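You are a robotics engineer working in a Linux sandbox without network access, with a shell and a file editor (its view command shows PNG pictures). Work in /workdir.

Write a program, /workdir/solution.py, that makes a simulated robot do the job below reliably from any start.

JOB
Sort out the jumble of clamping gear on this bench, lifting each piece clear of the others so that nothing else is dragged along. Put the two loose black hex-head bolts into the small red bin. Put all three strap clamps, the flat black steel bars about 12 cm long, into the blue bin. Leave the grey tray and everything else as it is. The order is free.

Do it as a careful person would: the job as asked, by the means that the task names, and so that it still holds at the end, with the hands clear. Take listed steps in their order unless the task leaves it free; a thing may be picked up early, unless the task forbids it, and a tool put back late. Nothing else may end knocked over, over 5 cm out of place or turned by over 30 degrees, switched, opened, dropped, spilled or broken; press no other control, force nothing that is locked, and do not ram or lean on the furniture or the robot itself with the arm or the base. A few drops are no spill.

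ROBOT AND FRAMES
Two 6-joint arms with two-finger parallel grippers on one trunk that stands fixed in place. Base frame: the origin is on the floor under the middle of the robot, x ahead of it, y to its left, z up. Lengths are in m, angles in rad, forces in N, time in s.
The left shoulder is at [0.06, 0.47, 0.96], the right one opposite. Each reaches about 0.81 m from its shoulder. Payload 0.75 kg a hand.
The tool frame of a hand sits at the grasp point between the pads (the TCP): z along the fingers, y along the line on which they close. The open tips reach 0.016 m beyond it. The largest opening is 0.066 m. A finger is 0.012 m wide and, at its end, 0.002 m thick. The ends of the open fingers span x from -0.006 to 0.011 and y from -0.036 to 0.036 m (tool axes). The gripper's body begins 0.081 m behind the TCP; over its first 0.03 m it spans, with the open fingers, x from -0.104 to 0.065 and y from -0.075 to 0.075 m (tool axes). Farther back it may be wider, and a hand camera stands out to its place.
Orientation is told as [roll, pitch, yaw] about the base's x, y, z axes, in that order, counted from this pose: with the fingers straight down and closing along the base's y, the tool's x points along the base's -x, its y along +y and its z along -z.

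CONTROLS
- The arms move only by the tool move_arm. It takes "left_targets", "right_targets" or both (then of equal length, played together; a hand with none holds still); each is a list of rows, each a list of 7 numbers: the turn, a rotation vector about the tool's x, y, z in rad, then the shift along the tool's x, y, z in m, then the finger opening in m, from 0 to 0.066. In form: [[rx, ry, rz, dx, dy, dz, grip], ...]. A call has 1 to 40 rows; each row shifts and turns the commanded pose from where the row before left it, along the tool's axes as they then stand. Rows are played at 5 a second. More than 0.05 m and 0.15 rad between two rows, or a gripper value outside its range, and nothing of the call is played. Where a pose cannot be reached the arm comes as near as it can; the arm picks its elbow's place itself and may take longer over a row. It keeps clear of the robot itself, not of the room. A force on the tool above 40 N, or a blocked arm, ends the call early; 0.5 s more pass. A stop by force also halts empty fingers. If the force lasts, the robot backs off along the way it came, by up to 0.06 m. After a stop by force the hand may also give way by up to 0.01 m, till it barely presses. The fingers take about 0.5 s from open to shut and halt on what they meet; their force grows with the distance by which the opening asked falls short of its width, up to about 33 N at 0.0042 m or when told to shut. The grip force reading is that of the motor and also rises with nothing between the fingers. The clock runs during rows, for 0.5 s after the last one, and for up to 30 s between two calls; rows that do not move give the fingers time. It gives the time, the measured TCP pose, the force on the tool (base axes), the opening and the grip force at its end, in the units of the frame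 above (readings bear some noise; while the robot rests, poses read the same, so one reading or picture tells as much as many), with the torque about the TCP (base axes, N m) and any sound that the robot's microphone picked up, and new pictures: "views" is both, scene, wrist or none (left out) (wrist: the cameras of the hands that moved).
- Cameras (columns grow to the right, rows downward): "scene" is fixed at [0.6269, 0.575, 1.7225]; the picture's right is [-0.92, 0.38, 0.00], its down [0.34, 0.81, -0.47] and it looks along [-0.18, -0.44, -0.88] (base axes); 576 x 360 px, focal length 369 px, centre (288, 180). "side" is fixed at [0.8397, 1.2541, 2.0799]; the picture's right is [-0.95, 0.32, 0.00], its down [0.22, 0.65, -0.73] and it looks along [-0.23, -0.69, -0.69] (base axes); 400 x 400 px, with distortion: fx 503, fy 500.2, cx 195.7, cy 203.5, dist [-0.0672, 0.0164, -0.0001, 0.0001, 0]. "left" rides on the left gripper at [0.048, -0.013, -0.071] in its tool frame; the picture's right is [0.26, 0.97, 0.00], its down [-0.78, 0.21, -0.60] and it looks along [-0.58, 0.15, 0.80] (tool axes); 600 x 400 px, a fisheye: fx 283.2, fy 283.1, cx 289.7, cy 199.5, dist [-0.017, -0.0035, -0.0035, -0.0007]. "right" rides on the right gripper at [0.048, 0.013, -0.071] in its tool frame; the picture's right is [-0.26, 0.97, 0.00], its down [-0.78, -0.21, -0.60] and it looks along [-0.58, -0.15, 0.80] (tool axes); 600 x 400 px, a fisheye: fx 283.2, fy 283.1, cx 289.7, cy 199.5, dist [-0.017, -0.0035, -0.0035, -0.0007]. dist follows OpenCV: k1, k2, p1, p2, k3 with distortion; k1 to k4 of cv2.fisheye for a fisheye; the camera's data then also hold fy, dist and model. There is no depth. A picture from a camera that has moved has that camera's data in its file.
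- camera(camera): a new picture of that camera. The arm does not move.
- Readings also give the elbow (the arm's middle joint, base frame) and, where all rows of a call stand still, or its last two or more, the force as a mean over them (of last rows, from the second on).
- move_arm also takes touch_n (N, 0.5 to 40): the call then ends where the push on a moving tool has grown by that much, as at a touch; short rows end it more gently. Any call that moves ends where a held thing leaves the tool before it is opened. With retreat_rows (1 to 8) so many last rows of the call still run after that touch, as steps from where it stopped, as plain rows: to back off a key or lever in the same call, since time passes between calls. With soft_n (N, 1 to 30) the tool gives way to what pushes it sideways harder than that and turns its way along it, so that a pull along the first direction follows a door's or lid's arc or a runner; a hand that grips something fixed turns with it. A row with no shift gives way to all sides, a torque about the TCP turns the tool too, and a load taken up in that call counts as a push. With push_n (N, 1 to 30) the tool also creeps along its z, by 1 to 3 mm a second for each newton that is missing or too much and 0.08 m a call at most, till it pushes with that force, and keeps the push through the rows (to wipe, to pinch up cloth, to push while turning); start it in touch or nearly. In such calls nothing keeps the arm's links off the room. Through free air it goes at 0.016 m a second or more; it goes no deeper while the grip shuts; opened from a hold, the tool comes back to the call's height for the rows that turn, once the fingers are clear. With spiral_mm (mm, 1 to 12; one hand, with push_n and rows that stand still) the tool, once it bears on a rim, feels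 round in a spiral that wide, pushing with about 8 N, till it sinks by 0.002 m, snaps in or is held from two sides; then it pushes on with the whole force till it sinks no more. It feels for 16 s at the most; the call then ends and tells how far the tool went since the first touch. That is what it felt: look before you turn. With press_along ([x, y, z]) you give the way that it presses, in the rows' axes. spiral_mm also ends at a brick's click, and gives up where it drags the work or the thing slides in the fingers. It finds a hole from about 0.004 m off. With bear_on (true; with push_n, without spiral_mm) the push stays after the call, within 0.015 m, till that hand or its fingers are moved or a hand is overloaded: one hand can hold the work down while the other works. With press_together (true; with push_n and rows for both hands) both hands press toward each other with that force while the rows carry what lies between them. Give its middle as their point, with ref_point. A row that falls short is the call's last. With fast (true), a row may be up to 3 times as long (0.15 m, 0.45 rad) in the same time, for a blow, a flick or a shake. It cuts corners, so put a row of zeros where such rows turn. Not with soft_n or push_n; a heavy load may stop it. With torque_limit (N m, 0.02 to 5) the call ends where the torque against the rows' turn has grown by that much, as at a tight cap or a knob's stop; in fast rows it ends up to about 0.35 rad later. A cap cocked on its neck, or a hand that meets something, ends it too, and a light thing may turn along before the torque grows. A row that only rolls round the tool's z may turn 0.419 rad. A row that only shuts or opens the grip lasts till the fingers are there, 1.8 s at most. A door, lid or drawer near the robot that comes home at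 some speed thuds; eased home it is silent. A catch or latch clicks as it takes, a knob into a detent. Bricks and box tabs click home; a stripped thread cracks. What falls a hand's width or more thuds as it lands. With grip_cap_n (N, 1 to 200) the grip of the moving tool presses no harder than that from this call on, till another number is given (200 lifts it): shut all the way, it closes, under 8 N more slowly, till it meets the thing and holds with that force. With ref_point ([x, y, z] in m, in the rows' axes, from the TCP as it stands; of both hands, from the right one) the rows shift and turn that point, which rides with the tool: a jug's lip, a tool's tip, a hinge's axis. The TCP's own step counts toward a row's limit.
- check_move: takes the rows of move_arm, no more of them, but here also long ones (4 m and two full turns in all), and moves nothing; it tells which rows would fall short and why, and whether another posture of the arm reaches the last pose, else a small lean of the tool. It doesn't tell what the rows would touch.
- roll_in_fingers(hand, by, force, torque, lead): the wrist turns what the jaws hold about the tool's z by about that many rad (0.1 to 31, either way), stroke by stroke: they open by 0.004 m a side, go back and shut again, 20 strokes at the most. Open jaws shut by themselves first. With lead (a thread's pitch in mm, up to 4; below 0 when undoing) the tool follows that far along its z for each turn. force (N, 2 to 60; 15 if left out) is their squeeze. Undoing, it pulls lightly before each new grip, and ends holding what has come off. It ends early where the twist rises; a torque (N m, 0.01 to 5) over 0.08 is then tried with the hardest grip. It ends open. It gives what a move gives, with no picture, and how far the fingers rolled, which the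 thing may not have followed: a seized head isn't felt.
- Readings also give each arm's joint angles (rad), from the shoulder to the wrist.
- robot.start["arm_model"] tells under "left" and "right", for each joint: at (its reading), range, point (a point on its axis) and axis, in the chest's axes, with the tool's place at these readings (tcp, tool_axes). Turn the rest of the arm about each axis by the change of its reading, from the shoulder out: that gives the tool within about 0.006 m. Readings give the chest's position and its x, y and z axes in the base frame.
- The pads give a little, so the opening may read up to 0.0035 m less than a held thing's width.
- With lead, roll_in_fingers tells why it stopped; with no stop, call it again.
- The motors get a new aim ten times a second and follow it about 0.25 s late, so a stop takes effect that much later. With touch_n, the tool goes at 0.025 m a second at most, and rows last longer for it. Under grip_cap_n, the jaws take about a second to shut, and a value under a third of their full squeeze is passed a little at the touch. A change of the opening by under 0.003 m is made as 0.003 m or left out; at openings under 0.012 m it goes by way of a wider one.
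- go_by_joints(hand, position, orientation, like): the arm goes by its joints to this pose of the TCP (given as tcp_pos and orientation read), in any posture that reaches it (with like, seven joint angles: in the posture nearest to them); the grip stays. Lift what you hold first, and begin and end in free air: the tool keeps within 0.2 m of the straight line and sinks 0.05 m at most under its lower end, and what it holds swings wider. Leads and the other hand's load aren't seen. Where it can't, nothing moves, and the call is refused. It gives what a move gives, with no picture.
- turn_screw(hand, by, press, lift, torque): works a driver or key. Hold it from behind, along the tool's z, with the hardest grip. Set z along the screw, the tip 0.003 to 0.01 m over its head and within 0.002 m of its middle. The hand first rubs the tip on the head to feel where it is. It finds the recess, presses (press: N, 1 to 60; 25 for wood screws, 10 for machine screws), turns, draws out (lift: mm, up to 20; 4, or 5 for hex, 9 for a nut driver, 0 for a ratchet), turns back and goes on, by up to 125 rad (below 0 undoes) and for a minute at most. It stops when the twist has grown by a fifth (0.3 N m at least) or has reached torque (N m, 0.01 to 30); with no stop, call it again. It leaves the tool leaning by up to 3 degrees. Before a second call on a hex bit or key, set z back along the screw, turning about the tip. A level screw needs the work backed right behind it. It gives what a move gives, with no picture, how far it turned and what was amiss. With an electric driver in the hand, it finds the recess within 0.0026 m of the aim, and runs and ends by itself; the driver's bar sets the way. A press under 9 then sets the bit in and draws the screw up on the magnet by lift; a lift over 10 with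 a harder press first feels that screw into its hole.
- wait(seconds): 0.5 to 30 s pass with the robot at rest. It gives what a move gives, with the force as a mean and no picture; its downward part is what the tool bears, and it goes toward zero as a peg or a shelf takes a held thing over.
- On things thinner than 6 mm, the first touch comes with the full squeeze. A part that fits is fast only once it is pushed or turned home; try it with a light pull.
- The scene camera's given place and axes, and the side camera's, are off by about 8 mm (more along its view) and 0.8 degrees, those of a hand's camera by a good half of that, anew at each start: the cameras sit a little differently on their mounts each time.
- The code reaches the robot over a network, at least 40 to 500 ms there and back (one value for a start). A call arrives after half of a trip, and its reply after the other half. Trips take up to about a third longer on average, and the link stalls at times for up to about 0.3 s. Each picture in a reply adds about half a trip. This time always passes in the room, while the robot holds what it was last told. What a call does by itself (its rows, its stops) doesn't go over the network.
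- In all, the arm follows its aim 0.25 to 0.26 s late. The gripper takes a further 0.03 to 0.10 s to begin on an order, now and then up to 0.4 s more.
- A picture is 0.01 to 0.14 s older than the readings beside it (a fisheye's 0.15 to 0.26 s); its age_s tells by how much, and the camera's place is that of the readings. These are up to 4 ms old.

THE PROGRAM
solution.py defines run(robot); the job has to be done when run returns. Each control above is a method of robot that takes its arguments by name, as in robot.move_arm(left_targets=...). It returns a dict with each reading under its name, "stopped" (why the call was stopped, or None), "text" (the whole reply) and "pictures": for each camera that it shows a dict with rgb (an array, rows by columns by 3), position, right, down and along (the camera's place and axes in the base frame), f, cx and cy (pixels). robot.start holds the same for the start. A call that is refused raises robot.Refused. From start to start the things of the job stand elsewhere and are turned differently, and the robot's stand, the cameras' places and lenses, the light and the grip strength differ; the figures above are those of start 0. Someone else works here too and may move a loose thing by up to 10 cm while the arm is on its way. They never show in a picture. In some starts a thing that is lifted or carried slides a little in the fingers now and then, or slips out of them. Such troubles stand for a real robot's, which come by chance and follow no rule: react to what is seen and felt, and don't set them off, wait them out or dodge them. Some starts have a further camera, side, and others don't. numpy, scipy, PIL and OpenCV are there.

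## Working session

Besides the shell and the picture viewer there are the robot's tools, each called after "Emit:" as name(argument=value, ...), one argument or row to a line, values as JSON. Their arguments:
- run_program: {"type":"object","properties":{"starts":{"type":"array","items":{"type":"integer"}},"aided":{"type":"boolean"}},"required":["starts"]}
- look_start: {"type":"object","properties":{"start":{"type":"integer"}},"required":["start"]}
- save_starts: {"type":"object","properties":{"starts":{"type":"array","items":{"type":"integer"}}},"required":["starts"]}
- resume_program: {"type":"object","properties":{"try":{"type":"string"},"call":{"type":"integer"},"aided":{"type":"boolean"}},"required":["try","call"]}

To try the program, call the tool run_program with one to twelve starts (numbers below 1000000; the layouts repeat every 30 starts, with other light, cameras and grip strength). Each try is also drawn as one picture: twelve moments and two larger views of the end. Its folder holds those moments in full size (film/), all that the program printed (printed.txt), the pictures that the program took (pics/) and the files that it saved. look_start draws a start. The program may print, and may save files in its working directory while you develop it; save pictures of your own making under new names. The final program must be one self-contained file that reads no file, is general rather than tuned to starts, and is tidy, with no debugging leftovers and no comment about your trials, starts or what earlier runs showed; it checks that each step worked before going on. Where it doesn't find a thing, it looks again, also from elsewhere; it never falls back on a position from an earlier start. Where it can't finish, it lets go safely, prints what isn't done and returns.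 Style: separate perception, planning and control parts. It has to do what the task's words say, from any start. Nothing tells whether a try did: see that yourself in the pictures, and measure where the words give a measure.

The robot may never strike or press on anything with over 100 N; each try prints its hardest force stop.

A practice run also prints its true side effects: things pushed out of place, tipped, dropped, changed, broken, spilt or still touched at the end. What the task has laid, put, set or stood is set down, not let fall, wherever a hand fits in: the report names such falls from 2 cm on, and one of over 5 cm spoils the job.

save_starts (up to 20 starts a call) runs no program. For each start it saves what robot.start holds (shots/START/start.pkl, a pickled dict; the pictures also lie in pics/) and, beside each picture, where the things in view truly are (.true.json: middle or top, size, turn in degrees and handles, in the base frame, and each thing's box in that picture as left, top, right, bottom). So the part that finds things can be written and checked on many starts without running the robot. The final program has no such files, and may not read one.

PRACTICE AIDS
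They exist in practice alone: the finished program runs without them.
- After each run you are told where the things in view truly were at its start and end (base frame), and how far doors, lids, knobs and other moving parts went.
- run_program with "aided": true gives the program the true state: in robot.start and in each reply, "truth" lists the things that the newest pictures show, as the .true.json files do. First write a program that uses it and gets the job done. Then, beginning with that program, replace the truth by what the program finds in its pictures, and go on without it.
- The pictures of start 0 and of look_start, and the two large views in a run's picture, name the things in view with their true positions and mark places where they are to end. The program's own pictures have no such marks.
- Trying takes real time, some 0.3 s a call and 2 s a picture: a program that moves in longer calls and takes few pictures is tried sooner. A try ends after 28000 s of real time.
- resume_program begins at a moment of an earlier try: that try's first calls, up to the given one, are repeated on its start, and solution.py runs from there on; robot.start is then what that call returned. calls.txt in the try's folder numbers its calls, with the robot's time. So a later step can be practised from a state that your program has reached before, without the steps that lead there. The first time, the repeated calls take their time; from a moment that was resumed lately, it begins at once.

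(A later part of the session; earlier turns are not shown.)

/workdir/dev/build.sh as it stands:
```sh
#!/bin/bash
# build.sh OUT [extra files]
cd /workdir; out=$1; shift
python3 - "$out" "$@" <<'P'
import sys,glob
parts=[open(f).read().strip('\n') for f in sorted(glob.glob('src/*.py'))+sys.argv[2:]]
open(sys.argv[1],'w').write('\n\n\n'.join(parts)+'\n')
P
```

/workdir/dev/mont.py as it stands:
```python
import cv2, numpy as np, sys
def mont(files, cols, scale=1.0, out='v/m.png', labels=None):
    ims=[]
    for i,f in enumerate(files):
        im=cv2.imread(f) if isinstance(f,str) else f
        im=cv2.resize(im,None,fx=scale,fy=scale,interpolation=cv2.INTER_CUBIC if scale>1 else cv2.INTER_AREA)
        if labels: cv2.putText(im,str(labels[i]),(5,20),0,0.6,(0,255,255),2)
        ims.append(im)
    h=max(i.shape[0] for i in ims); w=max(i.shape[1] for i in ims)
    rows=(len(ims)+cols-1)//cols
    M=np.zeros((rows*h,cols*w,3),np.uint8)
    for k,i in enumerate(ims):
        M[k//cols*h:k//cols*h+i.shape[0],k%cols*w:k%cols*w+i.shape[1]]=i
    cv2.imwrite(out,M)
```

```bash
cd /workdir && cat src/90_job.py && cat src/35_search.py && cat runs/034_start223/printed.txt | tail -30
```

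```text
# --------------------------------------------------------------------------------------
# The job
# --------------------------------------------------------------------------------------

MOST_STEPS = 120
MOST_SURVEYS = 6
MOST_PICKS = 8  # of one piece
MOST_DELIVERIES = 6  # after one pick


class Job:
    """Chooses what to do next. Each kind of step tells whether there was anything for it to do."""

    def __init__(self, robot):
        self.robot, pictures = robot, robot.start["pictures"]
        hands = [Hand(robot, side) for side in ("left", "right")]
        eyes = [HandCamera(hand.side, pictures[hand.side], hand.reading, hand.width)
                for hand in hands]
        self.fixed_cameras = [Camera(name, pictures[name])
                              for name in ("scene", "side") if name in pictures]
        self.scene = scene = Scene(self.fixed_cameras + eyes)
        self.workers = [Worker(hand, eye, scene) for hand, eye in zip(hands, eyes)]
        self.active, self.set_back = self.workers[0], False
        self.targets = (dict.fromkeys(scene.clamps, scene.blue_bin)
                        | dict.fromkeys(scene.bolts, scene.red_bin))
        self.picks, self.searches = collections.Counter(), collections.Counter()
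        self.failed = {piece: [] for piece in scene.pieces}
        self.surveys, self.viewpoints, self.deliveries, self.delivered = 0, [], 0, set()

    def undone(self):
        return [piece for piece, target in self.targets.items() if not lies_in(piece, target)]

    def to_follow(self, piece):
        return sum(other.shape is piece.shape and other is not piece for other in self.undone())

    def workers_near(self, place):
        """Both arms, with the nearer one first. The one at work has a head start."""
        return sorted(self.workers, key=lambda worker: (np.linalg.norm(worker.arm.shoulder - place)
                                                        - 0.15 * (worker is self.active)))

    def call_out(self, worker):
        """Gives the room over the bench to one arm."""
        for other in self.workers:
            if other is not worker:
                other.park()
        self.active = worker
        return worker

    def find_fixtures(self):
        self.scene.find_fixtures()
        for worker in self.workers:
            worker.arm.offset = worker.camera.offset

    def unfold(self):
        """Brings out an arm that is folded back, once it is known where the chucks hang."""
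        for worker in self.workers:
            if worker.is_folded and self.scene.beam.pose is not None:
                self.call_out(worker).unfold()
                return True
        return False

    def survey(self):
        """Looks for missing large things with all cameras, then again from other places."""
        if all(thing.pose is not None for thing in self.scene.fixtures):
            self.surveys = 0
            return False
        if self.surveys >= (1 if self.active.hand.load else MOST_SURVEYS):
            return False
        self.surveys += 1
        if self.surveys == 2:
            self.call_out(self.active).park()
        elif self.surveys > 2:
            worker = self.call_out(self.workers[self.surveys % 2])
            half = shifted(WORK_AREA, (0, np.copysign(0.25, worker.arm.shoulder[1]), 0))
            worker.face(spots_around(half, (0.25, 0.25), 0.08), self.viewpoints)
        for camera in self.fixed_cameras:
            camera.take(self.robot.camera(camera=camera.name)["pictures"][camera.name])
        for worker in self.workers:
            worker.take_picture()
        self.find_fixtures()
        return True

    def seek(self, thorough):
        """Looks for a missing piece: at first near where it should be, and later all around."""
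        for piece in self.scene.pieces:
            lead = self.scene.tray.pose if piece.last_seen is None else piece.last_seen
            if piece.pose is None and lead is not None and self.searches[piece] <= thorough:
                self.searches[piece] += 1
                areas = self.scene.areas_around(lead[:3, 3])
                everywhere = thorough and piece not in self.delivered
                for spots, walled in areas if everywhere else areas[:2]:
                    if self.search_area(piece, spots, 0.5 if walled else 0.56):
                        self.searches[piece] = 0
                        break
                return True
        return False

    def search_area(self, piece, spots, least_score):
        """Looks at an area from several places, and tells whether the piece was found."""
        near, other = self.workers_near(spots.mean(0))
        if np.linalg.norm(other.arm.shoulder - spots.mean(0)) > 0.7:
            other = near
        viewpoints = []
        for worker in (near, near, near, other):
            if self.call_out(worker).face(spots[::len(spots) // 40], viewpoints):
                worker.look()
                if len(viewpoints) > 1:
                    tilting = len(viewpoints) > 2
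                    self.scene.find_pieces(worker.camera, spots, least_score, tilting)
            if piece.pose is not None:
                return True
        return False

    def choose(self):
        """The piece to take next, with its arm and grasp: high ones first, then far ones."""
        pieces = [piece for piece in self.undone() if piece.pose is not None
                  and self.targets[piece].pose is not None and self.picks[piece] < MOST_PICKS]
        for choice, layer in itertools.product((0, 1), from_the_top(pieces)):
            options = []
            for piece in layer:
                target, obstacles = self.targets[piece], self.scene.obstacles(piece)
                worker = self.workers_near(target.pose[:3, 3])[choice]
                grasp = plan_grasp(worker.arm, worker.hand.joints, piece, target, obstacles,
                                   self.to_follow(piece), self.failed[piece])
                if grasp:
                    reach = np.linalg.norm(piece.pose[:3, 3] - worker.arm.shoulder)
                    order = (max(grasp.cost, TIGHT), bool(grasp.ease_out),
                             -reach if piece.shape.heavy else grasp.cost)
                    options.append((order, worker, piece, grasp))
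            if options:
                return min(options, key=lambda option: option[0])[1:]
        return None

    def pick(self):
        if not (chosen := self.choose()):
            return False
        worker, piece, grasp = chosen
        self.picks[piece] += 1
        self.deliveries = 0
        self.delivered.discard(piece)
        self.failed[piece].append(grasp)
        self.call_out(worker).take(piece, grasp)
        self.failed[piece].clear()
        if grasp.ease_out and self.picks[piece] <= MOST_PICKS // 2:
            worker.ease_out(grasp.ease_out)
        else:
            worker.lift()
        return True

    def unload(self):
        """Brings the held piece into its bin; failing that, back into the tray or just down."""
        worker, load = self.active, self.active.hand.load
        if not load:
            return False
        self.deliveries += 1
        if self.deliveries <= MOST_DELIVERIES:
            worker.deliver(self.targets[load.piece], self.to_follow(load.piece))
            self.delivered.add(load.piece)
        elif self.deliveries == MOST_DELIVERIES + 1:
            worker.deliver(self.scene.tray, 0)
        else:
            worker.put_down_here()
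        return True

    def recover(self):
        if not self.set_back:
            return False
        self.scene.stir(self.active.hand.pose[:3, 3], 0.005)
        self.active.get_clear()
        self.set_back = False
        return True

    def withdraw(self):
        self.call_out(self.active).park()
        return False

    def repeat(self, steps, most):
        """Again and again, takes the first of the steps that has anything to do."""
        for _ in range(most):
            try:
                if not any(step() for step in steps):
                    return
            except (Setback, self.robot.Refused) as setback:
                print(f"Setback: {setback}")
                self.set_back = True

    def run(self):
        self.find_fixtures()
        self.repeat([self.recover, self.unfold, self.survey, self.unload, lambda: self.seek(False),
                     self.pick, lambda: self.seek(True)], MOST_STEPS)
        self.repeat([self.recover, self.unload, self.withdraw], 3 * MOST_DELIVERIES)
        for piece in self.undone():
            print(f"Not done: a {piece.name} is not seen in the {self.targets[piece].name}.")


def run(robot):
    Job(robot).run()
# --------------------------------------------------------------------------------------
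# Perception: searching pictures for a shape
# --------------------------------------------------------------------------------------

WORK_AREA = make_pose((0.53, 0.0, BENCH_TOP))
WORK_HALF = (0.33, 0.55)


def tint_map(view, tint, pixels_per_metre):
    """For each pixel, from 0 to 1, how well its colour suits a shape."""
    tints = view.tints
    vivid = np.maximum(tints["blue"], tints["red"])
    if tint == "steel":
        window = np.ones((int(0.07 * pixels_per_metre) | 1,) * 2, np.uint8)
        darkness = cv2.morphologyEx(tints[tint], cv2.MORPH_TOPHAT, window)
        return darkness * np.clip(6 - 10 * vivid, 0, 2.5)
    if tint == "light":
        lightness = tints[tint] - np.median(tints[tint][view.lens_area])
        return 0.6 + lightness / 0.4 - 5 * (vivid - 0.15).clip(0)
    if tint == "grey":
        window = (int(0.25 * pixels_per_metre) | 1,) * 2
        coolness = np.where(vivid < 0.25, tints["cool"], np.median(tints["cool"]))
        measure = 0.3 + (coolness - cv2.blur(coolness, window)) / 0.06
    else:
        measure = (tints[tint] - 0.3) / 0.28
    return np.clip(measure, 0, 1)


def resting_poses(shape, spots, slant):
    """Every way in which a shape can rest at the spots, in turns that move its ends by a step."""
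    yaws = np.arange(*shape.yaw_range, shape.step / shape.radius)
    places = make_pose(spots[:, None] * (1, 1, 0) + BENCH_TOP * UP, about(2, yaws))
    lies = make_pose(axes=about(1, slant)) @ shape.lies
    lies[:, 2, 3] += lowest(shape.lies, shape.corners) - lowest(lies, shape.corners)
    poses = (places[:, :, None] @ lies).reshape(-1, 4, 4)
    ends = carry(poses, shape.ends)
    return poses[(np.abs(ends[..., :2] - WORK_AREA[:2, 3]) < np.add(WORK_HALF, 0.2)).all((1, 2))]


def spots_around(pose, half, step):
    xs, ys = (np.linspace(-h, h, int(2 * h / step) + 2) for h in half)
    ys, xs, zs = combinations(ys, xs, [0.0])
    return carry(pose, np.c_[xs, ys, zs])


def overlaps(shape, pose, thing):
    """Whether a shape would reach into a thing. Only a piece can lie inside a container."""
    pose = inverse(thing.pose) @ pose
    if shape.rank == PIECE:
        inner = np.linspace(0, shape.corners - 0.004 * np.sign(shape.corners), 25).reshape(-1, 3)
        return thing.shape.distance(carry(pose, inner), 0.001).min() < 0
    return (shape.rank == thing.shape.rank
            and thing.shape.envelope.distance(carry(pose, shape.points)).min() < -0.015)


class Search:
    """Finds the pose at which a shape agrees best with some views, among known things."""

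    def __init__(self, views, shape, near, others):
        self.shape, self.others = shape, others
        covering = [thing for thing in others if thing.shape.rank <= shape.rank]
        self.views = [view.without(covering) for view in views]
        self.scales = [view.focal[0] / np.linalg.norm(view.pose[:3, 3] - near) for view in views]
        self.tints = [tint_map(view, shape.tint, scale) for view, scale in zip(views, self.scales)]
        self.random = np.random.default_rng(0)
        self.order = self.random.permutation(len(shape.points))

    def colour_scores(self, poses):
        points, total, count = carry(poses, self.shape.core), 0.4, 1.0
        for view, tint in zip(self.views, self.tints):
            cells = view.cells(view.pixels(carry(inverse(view.pose), points.reshape(-1, 3))))
            shown = view.clear[cells].reshape(len(poses), -1)
            total += np.clip(tint[cells].reshape(shown.shape), 0, shown).sum(1)
            count += shown.sum(1)
        return total / count

    def outlines(self, view, poses, chosen):
        """Which of the chosen edge points show at each pose, and where in the picture.

        sides tells whether an edge's normal points out of the shape (1), into it (-1) or neither.
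        """
        shape = self.shape
        points, tangents = shape.points[chosen], shape.tangents[chosen]
        eyes = np.einsum("ni,nij->nj", view.pose[:3, 3] - poses[:, :3, 3], poses[:, :3, :3])
        first, second = (eyes @ face[chosen].T > (face[chosen] * points).sum(1)
                         for face in shape.faces)
        kept = (first != second) | (first & shape.sharp[chosen])
        kept &= np.abs(unit(eyes) @ tangents.T) < END_ON
        to_camera = inverse(view.pose) @ poses
        turned = tangents @ to_camera[:, :3, :3].swapaxes(1, 2)
        pixels, normals = view.lines(carry(to_camera, points)[kept], turned[kept])
        sides = ((first * 1.0 - second) * shape.polarity[chosen])[kept]
        return kept, pixels, normals, sides

    def outline_scores(self, poses, tolerance, samples=130):
        """How near edges lie to the outlines, and how well the colour falls off across them."""
        chosen, sums = self.order[:samples], np.zeros((4, 2 * len(poses)))
        groups = 2 * np.arange(len(poses))[:, None] + self.shape.lengthwise[chosen]
        for view, tint, scale in zip(self.views, self.tints, self.scales):
            kept, pixels, normals, sides = self.outlines(view, poses, chosen)
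            gaps, shown = view.edge_gaps(pixels, normals)
            width = max(tolerance * scale, 1.2)
            outward = normals * sides[:, None] * (width + 1.5)
            blurred = cv2.blur(tint, (int(width),) * 2)
            fall = blurred[view.cells(pixels - outward)] - blurred[view.cells(pixels + outward)]
            counts = np.where(shown, 1.0, 0.2)
            terms = (shown * bell(gaps, width), shown * fall.clip(-0.5, 1),
                     counts, counts * sides ** 2)
            sums += [np.bincount(groups[kept], term, sums.shape[1]) for term in terms]
        return (sums[:2] / (sums[2:] + 2)).reshape(2, -1, 2).mean(2)

    def distinct(self, poses, scores, count):
        """The best poses, leaving out those that are much like a better one."""
        order = np.argsort(-scores)[:2500]
        marks, kept = carry(poses[order], np.array([self.shape.low, self.shape.high])), []
        while len(order) and len(kept) < count:
            kept.append(order[0])
            apart = np.abs(marks - marks[0]).max((1, 2)) > 1.2 * self.shape.step
            order, marks = order[apart], marks[apart]
        return poses[kept]

    def has_room(self, poses):
        """For each pose of a piece, whether its middle line runs clear of the other things."""
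        clear, line = np.ones(len(poses), bool), np.linspace(*0.82 * self.shape.ends, 16)
        for other in self.others if self.shape.rank == PIECE else ():
            points = carry(inverse(other.pose) @ poses[clear], line)
            clear[clear] = other.shape.distance(points, 0.003).min(-1) > 0.002
        return clear

    def rough_scores(self, poses, tolerance, samples):
        return np.concatenate([
            self.outline_scores(part, tolerance, samples).sum(0) * (0.4 + self.colour_scores(part))
            * self.has_room(part) for part in np.array_split(poses, len(poses) // 3000 + 1)])

    def narrow_down(self, poses, count, tilting):
        """From poses that lie a step apart to a few that fit closely."""
        colours, step = self.colour_scores(poses), self.shape.step
        poses = poses[np.argsort(-colours)[:(colours > 0.5).sum() + 1]]
        if len(poses) > 8000:
            poses = poses[np.argsort(self.rough_scores(poses, 0.6 * step, 45))[-5000:]]
        angle = 0.8 / self.shape.radius
        scatter = np.array([1, 1, 1, angle, angle, angle] if tilting else [1, 1, 0, 0, 0, angle])
        for share, surplus in ((0.6, 10), (0.35, 4), (0.2, 2), (0.13, 1), (0.1, 1)):
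            scores = self.rough_scores(poses, share * step, int(110 / share))
            best = self.distinct(poses, scores, surplus * count)
            twists = self.random.normal(size=(len(best), 35, 6)) * scatter * 0.7 * share * step
            poses = np.concatenate([best, nudged(best[:, None], twists).reshape(-1, 4, 4)])
        return best

    def judge(self, pose):
        """How well the views bear a pose out, and the largest share of the shape that one shows."""
        outlines = [Outline(view, self.shape, pose, self.others).match(1.5) for view in self.views]
        edges, contrast = self.outline_scores(pose[None], 0.001 + self.shape.play)[:, 0]
        score = 0.5 * support(outlines, 0.3) + 0.25 * edges + 0.25 * contrast
        score *= min(0.4 + self.colour_scores(pose[None])[0], 1)
        return score, max(outline.share_in_view for outline in outlines)

    def candidates(self, spots, tilting=False, slant=0.0):
        """Scores and poses at which the shape may rest near the spots, best first."""
        shape, found = self.shape, []
        spread = (spread_of if tilting else level_spread)(0.004, 0.06)
        reaches = (4, 2.5, 1.5) if all(view.fisheye for view in self.views) else (2.5, 2, 1.5)
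        for pose in self.narrow_down(resting_poses(shape, spots, slant), 8, tilting):
            pose = fit_pose(self.views, shape, pose, spread, self.others, reaches)
            score, share = self.judge(pose)
            if share > 0.35 and not any(overlaps(shape, pose, other) for other in self.others):
                found.append((score, pose))
        return sorted(found, key=lambda candidate: -candidate[0])


def find_in_fingers(view, shape, pose, down):
    """Where a held piece has slid or swung to. All is given in the tool's frame."""
    down, sideways = unit(down * (1, 0, 1)), (0, 1, 0)

    def unlikeliness(poses):
        ways = carry(poses, shape.ends) - carry(pose, shape.ends)
        return 4 * np.linalg.norm(ways, axis=-1).mean(-1) + 20 * (-ways.mean(-2) @ down).clip(0)

    *slides, swings = combinations(np.linspace(0, 0.018, 10), np.linspace(-0.006, 0.006, 5),
                                   (-0.001, 0, 0.001), np.linspace(-0.5, 0.5, 17))
    pivots = GRIP_POINT + np.transpose(slides) @ [down, np.cross(down, sideways), sideways]
    poses = make_pose(pivots, about(1, swings)) @ make_pose(-GRIP_POINT) @ pose
    scores = Search([view], shape, pose[:3, 3], []).outline_scores(poses, 0.001, 260)[0]
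    guesses = [pose, *poses[np.argsort(unlikeliness(poses) - scores)[:40:5]]]
    spread = (0.003, 0.001, 0.003, 0.02, 0.04, 0.02)
    fits = [fit_pose([view], shape, guess, spread, reaches=(4, 2, 1.5)) for guess in guesses]
    supports = [support([Outline(view, shape, fit).match(1.5)], 0.3) for fit in fits]
    return fits[np.argmax(supports - unlikeliness(np.array(fits)))]
  File "solution.py", line 2357, in run
    self.repeat([self.recover, self.unfold, self.survey, self.unload, lambda: self.seek(False),
    ~~~~~~~~~~~^^^^^^^^^^^^^^^^^^^^^^^^^^^^^^^^^^^^^^^^^^^^^^^^^^^^^^^^^^^^^^^^^^^^^^^^^^^^^^^^
                 self.pick, lambda: self.seek(True)], MOST_STEPS)
                 ^^^^^^^^^^^^^^^^^^^^^^^^^^^^^^^^^^^^^^^^^^^^^^^^
  File "solution.py", line 2349, in repeat
    if not any(step() for step in steps):
           ~~~^^^^^^^^^^^^^^^^^^^^^^^^^^
  File "solution.py", line 2349, in <genexpr>
    if not any(step() for step in steps):
               ~~~~^^
  File "solution.py", line 2357, in <lambda>
    self.repeat([self.recover, self.unfold, self.survey, self.unload, lambda: self.seek(False),
                                                                              ~~~~~~~~~^^^^^^^
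  File "solution.py", line 2260, in seek
    if self.search_area(piece, spots, 0.5 if walled else 0.56):
       ~~~~~~~~~~~~~~~~^^^^^^^^^^^^^^^^^^^^^^^^^^^^^^^^^^^^^^^
  File "solution.py", line 2277, in search_area
    self.scene.find_pieces(worker.camera, spots, least_score, tilting)
    ~~~~~~~~~~~~~~~~~~~~~~^^^^^^^^^^^^^^^^^^^^^^^^^^^^^^^^^^^^^^^^^^^^
  File "solution.py", line 1168, in find_pieces
    found += [(*entry, piece) for entry in search.candidates(spots, tilting, slant)]
                                           ~~~~~~~~~~~~~~~~~^^^^^^^^^^^^^^^^^^^^^^^
  File "solution.py", line 766, in candidates
    for pose in self.narrow_down(resting_poses(shape, spots, slant), 8, tilting):
                ~~~~~~~~~~~~~~~~^^^^^^^^^^^^^^^^^^^^^^^^^^^^^^^^^^^^^^^^^^^^^^^^
  File "solution.py", line 741, in narrow_down
    poses = poses[np.argsort(-colours)[:(colours > 0.5).sum() + 1]]
                                        ^^^^^^^^^^^^^^^^^^^
AttributeError: 'bool' object has no attribute 'sum'
```

```bash
cd /workdir && md5sum solution.py dev/safe_033.py && diff -r src dev/src_033 && echo same; cat dev/logw.py; cat dev/replay.py; cat dev/tools.py; ls runs/034_start223 runs/034_start223/pics; cat runs/034_start223/calls.txt
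```

```text
80d18149395600f156327b036238365c  solution.py
80d18149395600f156327b036238365c  dev/safe_033.py
same
import pickle,time,traceback
LOG=[]; CALLS=[]; OUT=open('out.txt','w'); JOB=[]
def P(*a): print(*a,file=OUT,flush=True)
I=lambda v:(np.asarray(v)*1e3).round().astype(int)
class Tap:
    def __init__(s,r): s.r=r; s.start=r.start; s.Refused=r.Refused; CALLS.append(('start',None,r.start)); s.truth=r.start.get('truth')
    def camera(s,**k): x=s.r.camera(**k); CALLS.append(('camera',k,x)); s.truth=x.get('truth'); return x
    def move_arm(s,**k): x=s.r.move_arm(**k); CALLS.append(('move',k,x)); return x
_f=Hand.follow
def follow(s,path,pace=BRISK,may_touch=False):
    q0=s.joints
    try: m=_f(s,path,pace,may_touch)
    except Setback as e: P('  STOP',len(CALLS)-1,e,s.joints.round(2),'dq',I(path[-1]-q0)); raise
    P('   ',s.side[0],'c%d t%.0f'%(len(CALLS)-1,s.t),'q',I(s.joints[:3]),'e',I(s.joints-path[-1]),'mm',I(m),'F',s.F,'w',s.width); return m
Hand.follow=follow
_t=Hand.take_readings
def tr(s,r): _t(s,r); s.F=round(np.linalg.norm(r[s.side+'_contact_force'])); s.t=r['t']
Hand.take_readings=tr
def short(sc,t): return (t.name[:4] if t in sc.fixtures else t.name[0]+str(sc.pieces.index(t)))
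def where(p): return '%s %d'%(I(p[:3,3]),np.degrees(np.arctan2(p[1,0],p[0,0])))+('' if p[2,2]>.99 else ' z%s'%p[2,:3].round(2))
_l=Worker.look
def look(s):
    h=s.hand; sc=s.scene; before=h.load and h.load.pose; t0=time.time(); prior=[t.pose for t in sc.fixtures+sc.pieces]; cov=sc.estimate.covariance.copy(); off=s.camera.offset; last=s.camera.reading
    _l(s); v=s.camera.view
    P('  look',len(LOG),'c%d'%(len(CALLS)-1),I(h.pose[:3,3]),I(s.arm.offset),' '.join('%s:%.2f'%(short(sc,t),x) for t in sc.known() for x in [sc.support(t,v)] if x<1),'%.1fs'%(time.time()-t0))
    LOG.append(dict(call=len(CALLS)-1,pose=h.pose,mount=s.camera.mount,width=h.width,reading=h.reading,side=h.side,load=h.load and (h.load.piece.name,h.load.pose),load0=before,things=[(t.name,t.pose) for t in sc.known()],prior=prior,cov=cov,off=off,last=last))
Worker.look=look
def wrap(cls,name,show):
    f=getattr(cls,name)
    def g(s,*a,**k):
        m=show(s,*a,**k)
        if m is not None: P(name.upper(),m)
        try: return f(s,*a,**k)
        except Setback as e:
            if cls is Job: P('SETBACK',e)
            raise
    setattr(cls,name,g)
for n in ('survey','unload','seek','pick','recover','withdraw'): wrap(Job,n,lambda s,*a:None)
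wrap(Scene,'lose',lambda s,t:short(s,t))
wrap(Scene,'place',lambda s,t,p:None if getattr(s,'quiet',0) else short(s,t)+' '+where(p))
wrap(Worker,'take',lambda s,p,g:'%s %s cost %.1f %s lean %s'%(short(s.scene,p),where(p.pose),g.cost,I([g.opening,g.depth,g.ease_out]),(p.pose@g.pose)[2,:2].round(2)))
wrap(Worker,'deliver',lambda s,t,n:t.name)
wrap(Worker,'face',lambda s,sp,e:I(sp.mean(0)))
_ff=Scene.find_fixtures
def ff(s):
    s.quiet=1; t0=time.time(); _ff(s); s.quiet=0; P('FIXTURES',[t.pose is not None and where(t.pose) for t in s.fixtures],'%.0fs'%(time.time()-t0))
Scene.find_fixtures=ff
_c=Search.candidates
def cand(s,spots,*a):
    f=_c(s,spots,*a)
    if not getattr(JOB[0].scene,'quiet',0): P('      cand',len(s.views),'; '.join('%.2f %s'%(a,where(p)) for a,p in f[:4]))
    return f
Search.candidates=cand
_pc=plan_carry
def plan_carry(arm,start,load,*a,**k):
    r=_pc(arm,start,load,*a,**k)
    if JOB[0].active.hand.load: P('      carry',r and '%.1f to %s'%(r[0],where(arm.tool_pose(r[2][-1])@load.pose)))
    return r
def run(robot):
    t0=time.time()
    try: JOB.append(Job(Tap(robot))); (main(JOB[0]) if 'main' in globals() else JOB[0].run())
    except Exception as e: P(traceback.format_exc()); print(traceback.format_exc()[-300:])
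    finally: P('END %.0fs real %.0fs cpu'%(time.time()-t0,time.process_time())); pickle.dump((LOG,CALLS),open('log.pkl','wb'))
"""replay.py run : feeds logged replies to dev/sol.py and checks that it makes the same calls"""
import sys,pickle,numpy as np,time
import sol
LOG,CALLS=pickle.load(open('/workdir/runs/%s/log.pkl'%sys.argv[1],'rb'))
class R:
    class Refused(Exception): pass
    start=CALLS[0][2]; i=0; worst=0
    def nxt(s,kind,k):
        s.i+=1; c=CALLS[s.i]
        if c[0]!=kind or c[1].keys()!=k.keys(): sys.exit('%s DIFF at %d: %s %s vs %s'%(sys.argv[1],s.i,kind,list(k),c[0]))
        for n in k:
            if kind=='move':
                a,b=np.array(k[n]),np.array(c[1][n])
                if a.shape!=b.shape or abs(a-b).max()>2e-3: sys.exit('%s DIFF at %d %s %s worst before %.1e'%(sys.argv[1],s.i,a.shape,b.shape,s.worst))
                s.worst=max(s.worst,abs(a-b).max())
        return c[2]
    def camera(s,**k): return s.nxt('camera',k)
    def move_arm(s,**k): return s.nxt('move',k)
r=R(); t=time.time(); sol.run(r); print(sys.argv[1],'same',r.i,'of',len(CALLS)-1,'worst %.1e'%r.worst,'%.0fs'%(time.time()-t))
import sys; sys.path.insert(0,'/workdir/dev')
from mont import *; from truth import *; from sol import *
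SECOND_BEAM=BESIDE_BEAM[0][1]
def true_pose(t):
    n=t['name']; c=np.array(t['centre']); R=turn([0,0,np.radians(t.get('yaw',0))])
    if 'tray' in n: return TRAY,make_pose([*c[:2],BENCH_TOP],R)
    if n=='reject bin': return RED_BIN,make_pose([*c[:2],BENCH_TOP],R@turn([0,0,np.pi/2]))
    if n=='parts bin': return BLUE_BIN,make_pose([*c[:2],BENCH_TOP],R@turn([0,0,np.pi/2]))
    if 'strap' in n: return CLAMP,make_pose(c+R@[.0025,0,-.0025],R@turn([0,0,np.pi]))
    if 'bolt' in n: return BOLT,make_pose(c+R@[-.007,0,-.0003],R@turn([0,.08,0]))
    return None,None
def true_things(T):
    out=[]
    for t in T:
        sh,p=true_pose(t)
        if sh is not None: out.append(Thing(t['name'],sh,p))
        if sh is TRAY:
            c=p[:3,3]
            out.append(Thing('beam',BEAM,make_pose(c+[.385,.39,0],turn([0,0,np.arctan2(-.487,-.276)]))@make_pose([.6,0,0])))
    return out
def draw(view,things,k=1.5,blockers=None):
    im=cv2.resize(view.rgb[...,::-1],None,fx=k,fy=k,interpolation=cv2.INTER_CUBIC)
    cs,_=cv2.findContours(view.clear.astype(np.uint8),cv2.RETR_LIST,cv2.CHAIN_APPROX_SIMPLE)
    cv2.polylines(im,[((c+.5)*k).astype(np.int32) for c in cs],True,(255,255,0),1)
    for t in things:
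        o=outline_of(view,t,blockers or things).match(1.5)
        for p,h in zip(o.pixels,o.hits()): cv2.circle(im,tuple(((p+.5)*k-.5).round().astype(int)),1,(0,255,0) if h>.5 else (255,0,255),-1)
    return im
def read_pose(r,side): return make_pose(r[side+'_tcp_pos'],Rotation.from_euler('xyz',r[side+'_orientation']).as_matrix()@FINGERS_DOWN)
SH={'report tray':TRAY,'reject bin':RED_BIN,'parts bin':BLUE_BIN,'strap clamp':CLAMP,'long hex bolt':BOLT,'tapping arm':BEAM,'beam':BEAM,'tray':TRAY,'red bin':RED_BIN,'blue bin':BLUE_BIN,'bolt':BOLT}
def logview(e):
    v=View(e['pic']); v.pose=e['pose']@e['mount']; m=inverse(e['mount'])
    v.clear=v.lens_area&~v.cover(finger_shape(e['width']).solids,m,4)
    if e['load']: v.clear&=~v.cover(SH[e['load'][0]].solids,m@e['load'][1],6)
    return v,[Thing(n,SH[n],p) for n,p in e['things'] if n not in('bench','beam')]
def log(name): return pickle.load(open(f'/workdir/runs/{name}/log.pkl','rb'))
I=lambda v:(np.asarray(v)*1e3).round().astype(int)
np.set_printoptions(linewidth=200,suppress=True,precision=3)
def regview(s,c):
    pose,m=pickle.load(open('/workdir/dev/reg.pkl','rb'))[s,c]; v=View(start(s)['pictures'][c]); v.pose=pose
    if v.fisheye: v.clear=v.lens_area&~v.cover(finger_shape(.0659).solids,inverse(m),4)
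    return v
def crop(v,T,k=4,size=(400,300),blockers=None):
    im=draw(v,T,k,blockers); c=v.pixels(carry(inverse(v.pose),T[0].pose[None,:3,3]))[0]*k
    return cv2.getRectSubPix(im,size,(float(c[0]),float(c[1])))
import functools,glob
@functools.lru_cache(2)
def runlog(name):
    d=sorted(glob.glob(f'/workdir/runs/{name}'))[-1]; return pickle.load(open(d+'/log.pkl','rb'))
def lv(name,i):
    L,C=runlog(name); e=dict(L[i]); r=C[e['call']][2]; e['pic']=r['pictures'][e['side']]; v,T=logview(e); return v,T,e,r.get('truth')
def sheet(name,looks,out,k=1,cols=2):
    ims=[]
    for i in looks:
        v,T,e,_=lv(name,i); im=draw(v,T,k)
        if e['load']:
            v.clear=v.lens_area&~v.cover(finger_shape(e['width']).solids,inverse(e['mount']),4)
            for p in Outline(v,SH[e['load'][0]],e['pose']@e['load'][1]).match(1.5).pixels: cv2.circle(im,tuple((p*k).round().astype(int)),2,(0,255,255),-1)
        cv2.putText(im,str(i),(5,25),0,.8,(0,255,255),2); ims.append(im)
    while len(ims)%cols: ims.append(0*ims[0])
    cv2.imwrite('/workdir/v/'+out,np.vstack([np.hstack(ims[i:i+cols]) for i in range(0,len(ims),cols)]))
def cmp(name,looks=None):
    L,C=runlog(name)
    for i in looks or range(len(L)):
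        e=L[i]; A=true_things(C[e['call']][2]['truth']); out=[]
        for n,p in e['things']:
            c=[t for t in A if t.shape is SH[n]]
            if c:
                t=min(c,key=lambda t:gap_between(t.pose,p)[0]); q=facing(p,t.pose); d=twist_between(t.pose,q)
                if np.linalg.norm(d[:3])<.05: out.append('%s%s %d,%d,%d'%(n[:2],'*'*int(t.shape.rank==PIECE and (q!=p).any()),*I(d[[0,1,5]])))
        print(i,' | '.join(out))
def moves(name,thr=.003,skip=('arm','rag','drawer')):
    """true displacements between calls (aided runs)"""
    L,C=runlog(name); last={}
    for i,(k,a,r) in enumerate(C):
        T=[t for t in r.get('truth',[]) if not any(s in t['name'] for s in skip)]
        for n in {t['name'] for t in T}:
            cur=[np.array(t['centre']) for t in T if t['name']==n]
            if 'bin' in n or 'tray' in n:
                if n in last and np.linalg.norm(cur[0]-last[n])>thr: print(' c%d'%i,k,n,I(cur[0]-last[n]))
                if n not in last or np.linalg.norm(cur[0]-last[n])>thr: last[n]=cur[0]
def beam_moves(name):
    L,C=runlog(name); last={}
    for i,(k,a,r) in enumerate(C):
        for t in r.get('truth',[]):
            if 'housing' in t['name']:
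                c=np.array(t['centre']); n=t['name']
                if n in last and np.linalg.norm(c-last[n])>.0015: print(' c%d'%i,n[12:17],'beam',I(c-last[n]))
                last[n]=c
runs/034_start223:
calls.txt
film
film.png
pics
printed.txt
solution.py

runs/034_start223/pics:
000_left.json
000_left.png
000_right.json
000_right.png
000_scene.json
000_scene.png
000_side.json
000_side.png
004_left.json
004_left.png
007_left.json
007_left.png
1 23.6 s move_arm
2 26.6 s move_arm
3 26.7 s camera
4 31.8 s move_arm
5 31.9 s camera
```

```bash
cd /workdir; cat src/80_worker.py src/70_control.py
```

```text
# --------------------------------------------------------------------------------------
# The steps of one arm
# --------------------------------------------------------------------------------------

class Worker:
    """One arm with its camera. A step that does not work raises a Setback.

    way_out holds the postures by which the hand came down among the things, lowest first.
    """

    def __init__(self, hand, camera, scene):
        self.hand, self.arm, self.camera, self.scene = hand, hand.arm, camera, scene
        self.parked, self.way_out = hand.joints[UPPER] < 0, []

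    @property
    def is_folded(self):
        """Whether the arm still rests with its elbow behind its shoulder."""
        return self.parked and self.hand.joints[UPPER] < 0

    def take_picture(self):
        hand, camera = self.hand, self.camera
        doubt = camera.advance(hand.picture(), hand.reading, hand.width, hand.load)
        self.scene.estimate.loosen(camera, doubt)

    def look(self):
        self.take_picture()
        self.scene.see(self.camera)
        self.arm.offset = self.camera.offset

    def watch(self, thing, expected):
        self.look()
        if thing.pose is None or not within(thing.pose, expected, 0.008, 0.12):
            raise Setback(f"the {thing.name} is not where it was seen before")

    def travel(self, joints):
        cost, route = plan_route(self.arm, self.hand.joints, joints, FULL_OPENING,
                                 self.scene.obstacles(), detours=200)
        if cost > HOPELESS:
            raise Setback("the hand's way is not free")
        self.parked, self.way_out, self.hand.opening = False, [], FULL_OPENING
        self.hand.follow(route)

    def face(self, spots, earlier):
        """Brings the camera to see the spots from a new place, and tells whether there is one."""
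        obstacles = self.scene.obstacles()
        joints = plan_look(self.arm, self.hand.joints, self.camera, spots, obstacles, earlier)
        if joints is not None:
            earlier.append((self.arm.tool_pose(joints) @ self.camera.mount)[:3, 3])
            self.travel(joints)
        return joints is not None

    def unfold(self):
        self.parked = False
        self.hand.follow(plan_unfold(self.arm, self.hand.joints, self.scene.obstacles()))
        self.park()

    def park(self):
        if not self.parked:
            self.travel(plan_park(self.arm, self.scene.obstacles()))
            self.parked = True

    def least_upper(self):
        load = self.hand.load
        return least_upper_for(load.shape, self.hand.joints) if load else -np.inf

    def over(self, pose, opening):
        return over(self.arm, pose, opening, self.scene.obstacles())

    def rise(self, heights, pose, may_touch=False):
        """Moves through heights above a pose, and tells by how much it misses the last."""
        path = plumb_path(self.arm, pose, heights, self.least_upper())
        return self.hand.follow(path, GENTLE, may_touch)

    def take(self, piece, grasp):
        """Comes down on a piece, looking twice on the way, and shuts the fingers on it."""
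        hand, planned_for = self.hand, piece.pose
        self.travel(self.over(piece.pose @ grasp.pose, grasp.opening)[-1])
        self.watch(piece, planned_for)
        pose, hand.opening = piece.pose @ grasp.pose, grasp.opening
        self.way_out = self.over(pose, grasp.opening)
        hover = top_of(piece) + 0.015 - lowest(pose, hand_points(grasp.opening))
        hand.follow(way_in(self.arm, piece, grasp, [hover]), GENTLE)
        self.watch(piece, planned_for)
        way = way_in(self.arm, piece, grasp, np.linspace(hover - 0.008, 0, 3))
        miss = hand.follow(way, GENTLE, may_touch=True)
        if miss[2] > (grasp.depth if grasp.ease_out else 0.007):
            raise Setback(f"the fingers did not get down beside the {piece.name}")
        hand.grip(0.0)
        self.scene.lose(piece)
        if abs(hand.width - grasp.width) > 0.003:
            raise Setback(f"the fingers did not shut on the {piece.name} alone")
        piece.last_seen = None
        held = shifted(grasp.load.pose, -miss @ hand.pose[:3, :3] * (1, 0, 1))
        hand.load = Load(piece, held, grasp.load.lie)
        self.scene.stir(hand.pose[:3, 3])

    def lift(self):
        hand = self.hand
        hand.follow(plan_lift(self.arm, hand.pose, hand.load, self.scene.obstacles()), GENTLE)

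    def feel_down(self, pose):
        """Lowers the load through a pose until it rests, and tells how far above that pose it does.

        It rests when the tool lags more and more. The higher it is, the more lag that takes.
        """
        load, lags = self.hand.load, []
        clearance = lowest(pose @ load.pose, load.shape.corners) - BENCH_TOP - FLOOR
        for height in np.arange(0.003, -0.03 - clearance, -0.004):
            lags.append(self.rise([height], pose, may_touch=True)[2])
            if lags[-1] > max(0.0045 + 0.2 * max(clearance + height - 0.003, 0), min(lags) + 0.004):
                break
        self.rise([0.0], self.hand.pose, may_touch=True)
        return self.hand.pose[2, 3] - pose[2, 3]

    def let_go(self):
        hand, load = self.hand, self.hand.load
        self.scene.stir(hand.pose[:3, 3])
        self.scene.place(load.piece, settled(load.shape, hand.pose @ load.pose))
        hand.load = None
        self.get_clear()

    def ease_out(self, distance):
        """Sets the load down a little farther from the wall beside it."""
        hand = self.hand
        pose = shifted(hand.pose, distance * unit(hand.pose[:3, 1] * (1, 1, 0)))
        self.rise([0.008], hand.pose)
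        self.rise([0.008], pose)
        self.way_out = self.over(pose, hand.width)[:7]
        self.feel_down(pose)
        self.let_go()

    def approach(self, target, to_follow):
        """Carries the load over a container, looking on the way, and gives the way down into it."""
        hand, arm = self.hand, self.arm
        for _ in range(7):
            self.look()
            if target.pose is None:
                raise Setback(f"the {target.name} is not where it was seen before")
            plan = plan_carry(arm, hand.joints, hand.load, hand.width, target,
                              self.scene.obstacles(), to_follow, detours=60)
            if plan is None:
                break
            if within(hand.pose, arm.tool_pose(plan.way_down[0]), 0.015, 0.15):
                return plan.way_down
            self.way_out = []
            hand.follow(up_to_rim(arm, plan.route, hand.load, target))
        raise Setback(f"there is no way into the {target.name}")

    def deliver(self, target, to_follow):
        """Sets the load down in a container, leaving room for so many more, and looks at it."""
        hand, way = self.hand, self.approach(target, to_follow)
        self.way_out = way[::-1]
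        if (hand.follow(way[:-1], GENTLE)[2] > 0.02
                or self.feel_down(self.arm.tool_pose(way[-1])) > 0.025):
            raise Setback(f"the way down into the {target.name} is blocked")
        self.let_go()
        hand.grip(FULL_OPENING)
        self.look()

    def put_down_here(self):
        self.way_out = [self.hand.joints]
        self.feel_down(self.hand.pose)
        self.let_go()

    def get_clear(self):
        """Takes the hand back up from among the things, with nothing in it but its load."""
        hand, arm = self.hand, self.arm
        if hand.load and hand.is_empty:
            hand.load.piece.last_seen, hand.load = hand.pose @ hand.load.pose, None
        if not hand.load and hand.opening == 0:
            hand.grip(hand.width + RELEASE_PLAY)
        higher = [joints for joints in self.way_out
                  if arm.tool_pose(joints)[2, 3] > hand.pose[2, 3] + 0.008]
        if higher:
            path = arm.with_upper_arm(np.array(higher), self.least_upper())
            hand.follow([hand.joints, *path[arm.leeway(path) > -0.02]], 2 * GENTLE)
        self.way_out = []
# --------------------------------------------------------------------------------------
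# Control
# --------------------------------------------------------------------------------------

BRISK, GENTLE = 0.03, 0.007  # the tool's way in one row
JOINT_PACE = np.array([0.045, 0.035, 0.06, 0.1, 0.1, 0.12])
JOINT_STIFFNESS = np.array([np.inf, 265.0, 227.0, 78.0, 37.0, 10.0])
JOINT_FRICTION = np.array([0.0025, 0.01, 0.008, 0.004, 0.005, 0.004])  # as the lag that it causes
FOLLOW_RATE = 0.6  # the share of the way to its aim that a joint covers in one row
CLAMP_WEIGHT = 6.4
MOST_ROWS = 40
MOST_RESUMPTIONS = 3


class Setback(Exception):
    """A step did not work."""


class ForceStop(Setback):
    """A move was ended by the force on the tool."""


class Hand:
    """Moves one soft arm along paths of joint angles, aiming ahead by what it will lag."""

    def __init__(self, robot, side):
        self.robot, self.side = robot, side
        self.arm, self.motors = ArmModel(robot.start, side), ArmModel(robot.start, side)
        self.opening, self.load = FULL_OPENING, None
        self.take_readings(robot.start)
        self.aim_at_reading()

    @property
    def pose(self):
        return nudged(self.reading, self.arm.offset)

    @property
    def is_empty(self):
        return self.width < 0.008

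    def take_readings(self, reply):
        axes = Rotation.from_euler("xyz", reply[self.side + "_orientation"]).as_matrix()
        self.reading = make_pose(reply[self.side + "_tcp_pos"], axes @ FINGERS_DOWN)
        self.joints = self.motors.joints(self.reading)
        self.width = reply[self.side + "_gripper_width"]

    def aim_at_reading(self):
        self.aim, self.heading, self.bias = self.joints, np.zeros(6), np.zeros(6)

    def picture(self):
        return self.robot.camera(camera=self.side)["pictures"][self.side]

    def lag(self, joints):
        """How far the joints come to rest from their aim, by the way in which each last moved."""
        poses = self.motors.tool_pose(joints + np.vstack([np.zeros(6), 1e-3 * np.eye(6)]))
        falling, rising = -JOINT_FRICTION, JOINT_FRICTION.copy()
        palm = carry(poses[0], -0.1 * UP[None])[0]
        rising[UPPER] = 0.06 * np.linalg.norm((palm - self.motors.shoulder)[:2])
        lag = (falling * (1 + self.heading) + rising * (1 - self.heading)) / 2 + self.bias
        if self.load and self.load.shape.heavy:
            levers = (poses[1:, 2, 3] - poses[0, 2, 3]) / 1e-3
            lag -= 0.6 * CLAMP_WEIGHT * levers / JOINT_STIFFNESS
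        return lag

    def paced(self, path, pace):
        """The postures to pass, one a row."""
        path = dense([self.joints, *path])
        ways = np.linalg.norm(np.diff(self.motors.tool_pose(path)[:, :3, 3], axis=0), axis=1)
        spans = np.maximum((np.abs(np.diff(path, axis=0)) / JOINT_PACE).max(1), ways / pace)
        times = np.r_[0, np.cumsum(spans)]
        ticks = np.linspace(0, times[-1], int(times[-1]) + 2)
        return self.arm.stepped(np.stack([np.interp(ticks, times, angles) for angles in path.T], 1))

    def follow(self, path, pace=BRISK, may_touch=False):
        """Moves along the path and tells by how much the tool misses its end.

        Friction alone can stop a stretched arm by force; it then goes on from where it has got to.
        """
        for resumptions_left in range(MOST_RESUMPTIONS, -1, -1):
            postures = self.paced(path, pace)
            try:
                self.play(self.rows_along(postures))
                break
            except ForceStop:
                if not resumptions_left or self.joints[ELBOW] > STRETCHED:
                    raise
                passed = np.linalg.norm((postures[:-1] - self.joints) / JOINT_PACE, axis=1).argmin()
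                path = postures[passed + 1:]
        if not may_touch:
            gain = 0.5 * min(self.joints[ELBOW] / STRETCHED, 1) ** 2
            errors = np.clip(self.joints - postures[-1], -0.02, 0.02)
            self.bias = np.clip(self.bias + gain * errors, -0.05, 0.05)
        return self.reading[:3, 3] - self.motors.tool_pose(postures[-1])[:3, 3]

    def rows_along(self, postures):
        """The rows that lead through the postures; heading is the way each joint last moved."""
        trailing, rows = self.joints, []
        for before, joints in zip(postures, [*postures[1:], postures[-1]]):
            motion, step = FOLLOW_RATE * (joints - trailing), np.abs(joints - before)
            trailing = trailing + motion
            self.heading = np.clip(self.heading + motion / 8e-4, -1, 1)
            for resting, moving in ((UPPER, ELBOW), (ELBOW, UPPER)):
                if joints[ELBOW] < STRETCHED + 0.1 and step[resting] < 0.03 * step[moving] > 3e-4:
                    self.heading[resting] = 0.3 * self.heading[moving]
                    trailing[resting] = joints[resting]
            aim = joints - self.lag(joints)
            aim[ELBOW] = max(aim[ELBOW], 0.22)
            rows += self.rows_to(aim)
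        return rows

    def rows_to(self, aim):
        shift, angle = gap_between(*self.motors.tool_pose(np.array([self.aim, aim])))
        count = int(max(shift / 0.04, angle / 0.14)) + 1
        poses, self.aim = self.motors.tool_pose(np.linspace(self.aim, aim, count + 1)), aim
        steps = inverse(poses[:-1]) @ poses[1:]
        return [np.r_[turn_vector(step[:3, :3]), step[:3, 3]] for step in steps]

    def grip(self, opening):
        self.opening = min(opening, FULL_OPENING)
        self.play(np.zeros((3, 6)))

    def play(self, rows):
        """Sends rows to the robot, and checks that they were played and the load is still held."""
        rows = [[*map(float, row), float(self.opening)] for row in rows]
        for first in range(0, len(rows), MOST_ROWS):
            reply = self.robot.move_arm(**{self.side + "_targets": rows[first:first + MOST_ROWS]})
            self.take_readings(reply)
            trouble = reply["stopped"] or ("out of reach" in reply["text"] and "out of reach")
            if trouble:
                self.aim_at_reading()
            if self.load and self.is_empty:
                raise Setback(f"the {self.load.piece.name} slipped out")
            if trouble:
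                raise (ForceStop if "force" in trouble else Setback)(trouble)
```

```bash
cd /workdir && dev/build.sh solution.py dev/logw.py && tail -3 solution.py
```

```text
    try: JOB.append(Job(Tap(robot))); (main(JOB[0]) if 'main' in globals() else JOB[0].run())
    except Exception as e: P(traceback.format_exc()); print(traceback.format_exc()[-300:])
    finally: P('END %.0fs real %.0fs cpu'%(time.time()-t0,time.process_time())); pickle.dump((LOG,CALLS),open('log.pkl','wb'))
```

Emit:
run_program(
  starts=[223],
)

```text
start 223: the program ran to its end; ended at 31 s after 5 calls; force stops 0; side effects: none; picture: runs/035_start223/film.png
truly, at the start (base frame, m): long hex bolt middle [0.375, -0.085, 0.791], turned -120.0 degrees; reject bin middle [0.441, -0.372, 0.806], turned -88.0 degrees; long hex bolt middle [0.438, -0.08, 0.791], turned -70.0 degrees; strap clamp middle [0.424, 0.097, 0.799], turned 180.0 degrees; parts bin middle [0.602, 0.278, 0.812], turned -53.0 degrees; strap clamp middle [0.375, 0.024, 0.799], turned -90.0 degrees; strap clamp middle [0.438, 0.024, 0.799], turned -90.0 degrees; first bench front tapping arm elbow middle [0.509, -0.105, 1.24], turned to -0.0 degrees (shut -64.0, open 236.0); report tray middle [0.405, -0.01, 0.793], turned -90.0 degrees; empty tap holder middle [0.395, 0.39, 0.813], turned 180.0 degrees; first bench front tapping arm gas spring rod middle [0.454, -0.016, 1.283], turned to -0.0 degrees (shut -80.0, open 80.0); first bench front tapping arm housing middle [0.657, 0.145, 1.095], turned to 0.0 degrees (shut -110.0, open 110.0); first bench front tapping arm lower bar middle [0.293, 0.0, 1.335], turned to -0.0 degrees (shut 9.0, open -56.0); shop rag middle [0.617, -0.209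, 0.789], its own corners [[0.656, -0.14, 0.787], [0.57, -0.192, 0.777], [0.645, -0.28, 0.777], [0.561, -0.197, 0.777]], 40% lying open; first bench front tapping arm gas spring middle [0.363, 0.029, 1.385], slid to -0.0 (shut -0.12, open 0.12); shop rag middle [0.617, -0.001, 0.787], its own corners [[0.665, 0.032, 0.777], [0.585, -0.011, 0.777], [0.52, -0.04, 0.777], [0.692, -0.05, 0.777]], 49% lying open
truly, at the end (base frame, m): long hex bolt middle [0.375, -0.085, 0.791], turned -120.0 degrees; reject bin middle [0.441, -0.372, 0.806], turned -88.0 degrees; long hex bolt middle [0.438, -0.08, 0.791], turned -70.0 degrees; strap clamp middle [0.424, 0.097, 0.799], turned 180.0 degrees; parts bin middle [0.602, 0.278, 0.812], turned -53.0 degrees; strap clamp middle [0.375, 0.024, 0.799], turned -90.0 degrees; strap clamp middle [0.438, 0.024, 0.799], turned -90.0 degrees; report tray middle [0.405, -0.01, 0.793], turned -90.0 degrees; setting block middle [0.625, -0.34, 0.802], turned -132.0 degrees; shop rag middle [0.617, -0.001, 0.787], its own corners [[0.665, 0.032, 0.777], [0.585, -0.011, 0.777], [0.52, -0.04, 0.777], [0.692, -0.05, 0.777]], 49% lying open; first bench rear tapping arm housing middle [0.62, -0.57, 1.095], turned to 0.0 degrees (shut -110.0, open 110.0); shop rag middle [0.617, -0.209, 0.789], its own corners [[0.656, -0.14, 0.787], [0.57, -0.192, 0.777], [0.645, -0.28, 0.777], [0.561, -0.197, 0.777]], 40% lying open; first bench front tapping arm housing middle [0.657, 0.145, 1.095], turned to 0.0 degrees (shut -110.0, open 110.0); first bench front tapping arm elbow middle [0.509, -0.105, 1.24], turned to -0.0 degrees (shut -64.0, open 236.0); first bench front tapping arm gas spring rod middle [0.454, -0.016, 1.283], turned to -0.0 degrees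 (shut -80.0, open 80.0); first bench rear tapping arm power switch middle [0.718, -0.449, 1.19], turned to 0.0 degrees (shut 0.0, open 90.0)
truly, parts that move: first bench front tapping arm elbow turns from -64 (shut) to 236 (open) degrees: -0 at the start, -0 to -0 on the way, -0 at the end; first bench front tapping arm gas spring rod turns from -80 (shut) to 80 (open) degrees: -0 at the start, -0 to -0 on the way, -0 at the end; first bench front tapping arm housing turns from -110 (shut) to 110 (open) degrees: 0 at the start, 0 to 0 on the way, 0 at the end; first bench front tapping arm lower bar turns from 9 (shut) to -56 (open) degrees: -0 at the start, -0 to -0 on the way, -0 at the end; first bench front tapping arm gas spring slides from -120 (shut) to 120 (open) mm: -0 at the start, -0 to -0 on the way, -0 at the end; first bench rear tapping arm housing turns from -110 (shut) to 110 (open) degrees: 0 at the start, 0 to 0 on the way, 0 at the end; first bench rear tapping arm power switch turns from 0 (shut) to 90 (open) degrees: 0 at the start, 0 to 0 on the way, 0 at the end; first bench right drawer slides from 0 (shut) to 380 (open) mm: 0 at the start, 0 to 0 on the way, 0 at the end
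       ~~~~~~~~~~~~~~~~^^^^^^^^^^^^^^^^^^^^^^^^^^^^^^^^^^^^^^^^^^^^^^^^
  File "solution.py", line 741, in narrow_down
    poses = poses[np.argsort(-colours)[:(colours > 0.5).sum() + 1]]
                                        ^^^^^^^^^^^^^^^^^^^
AttributeError: 'bool' object has no attribute 'sum'
```

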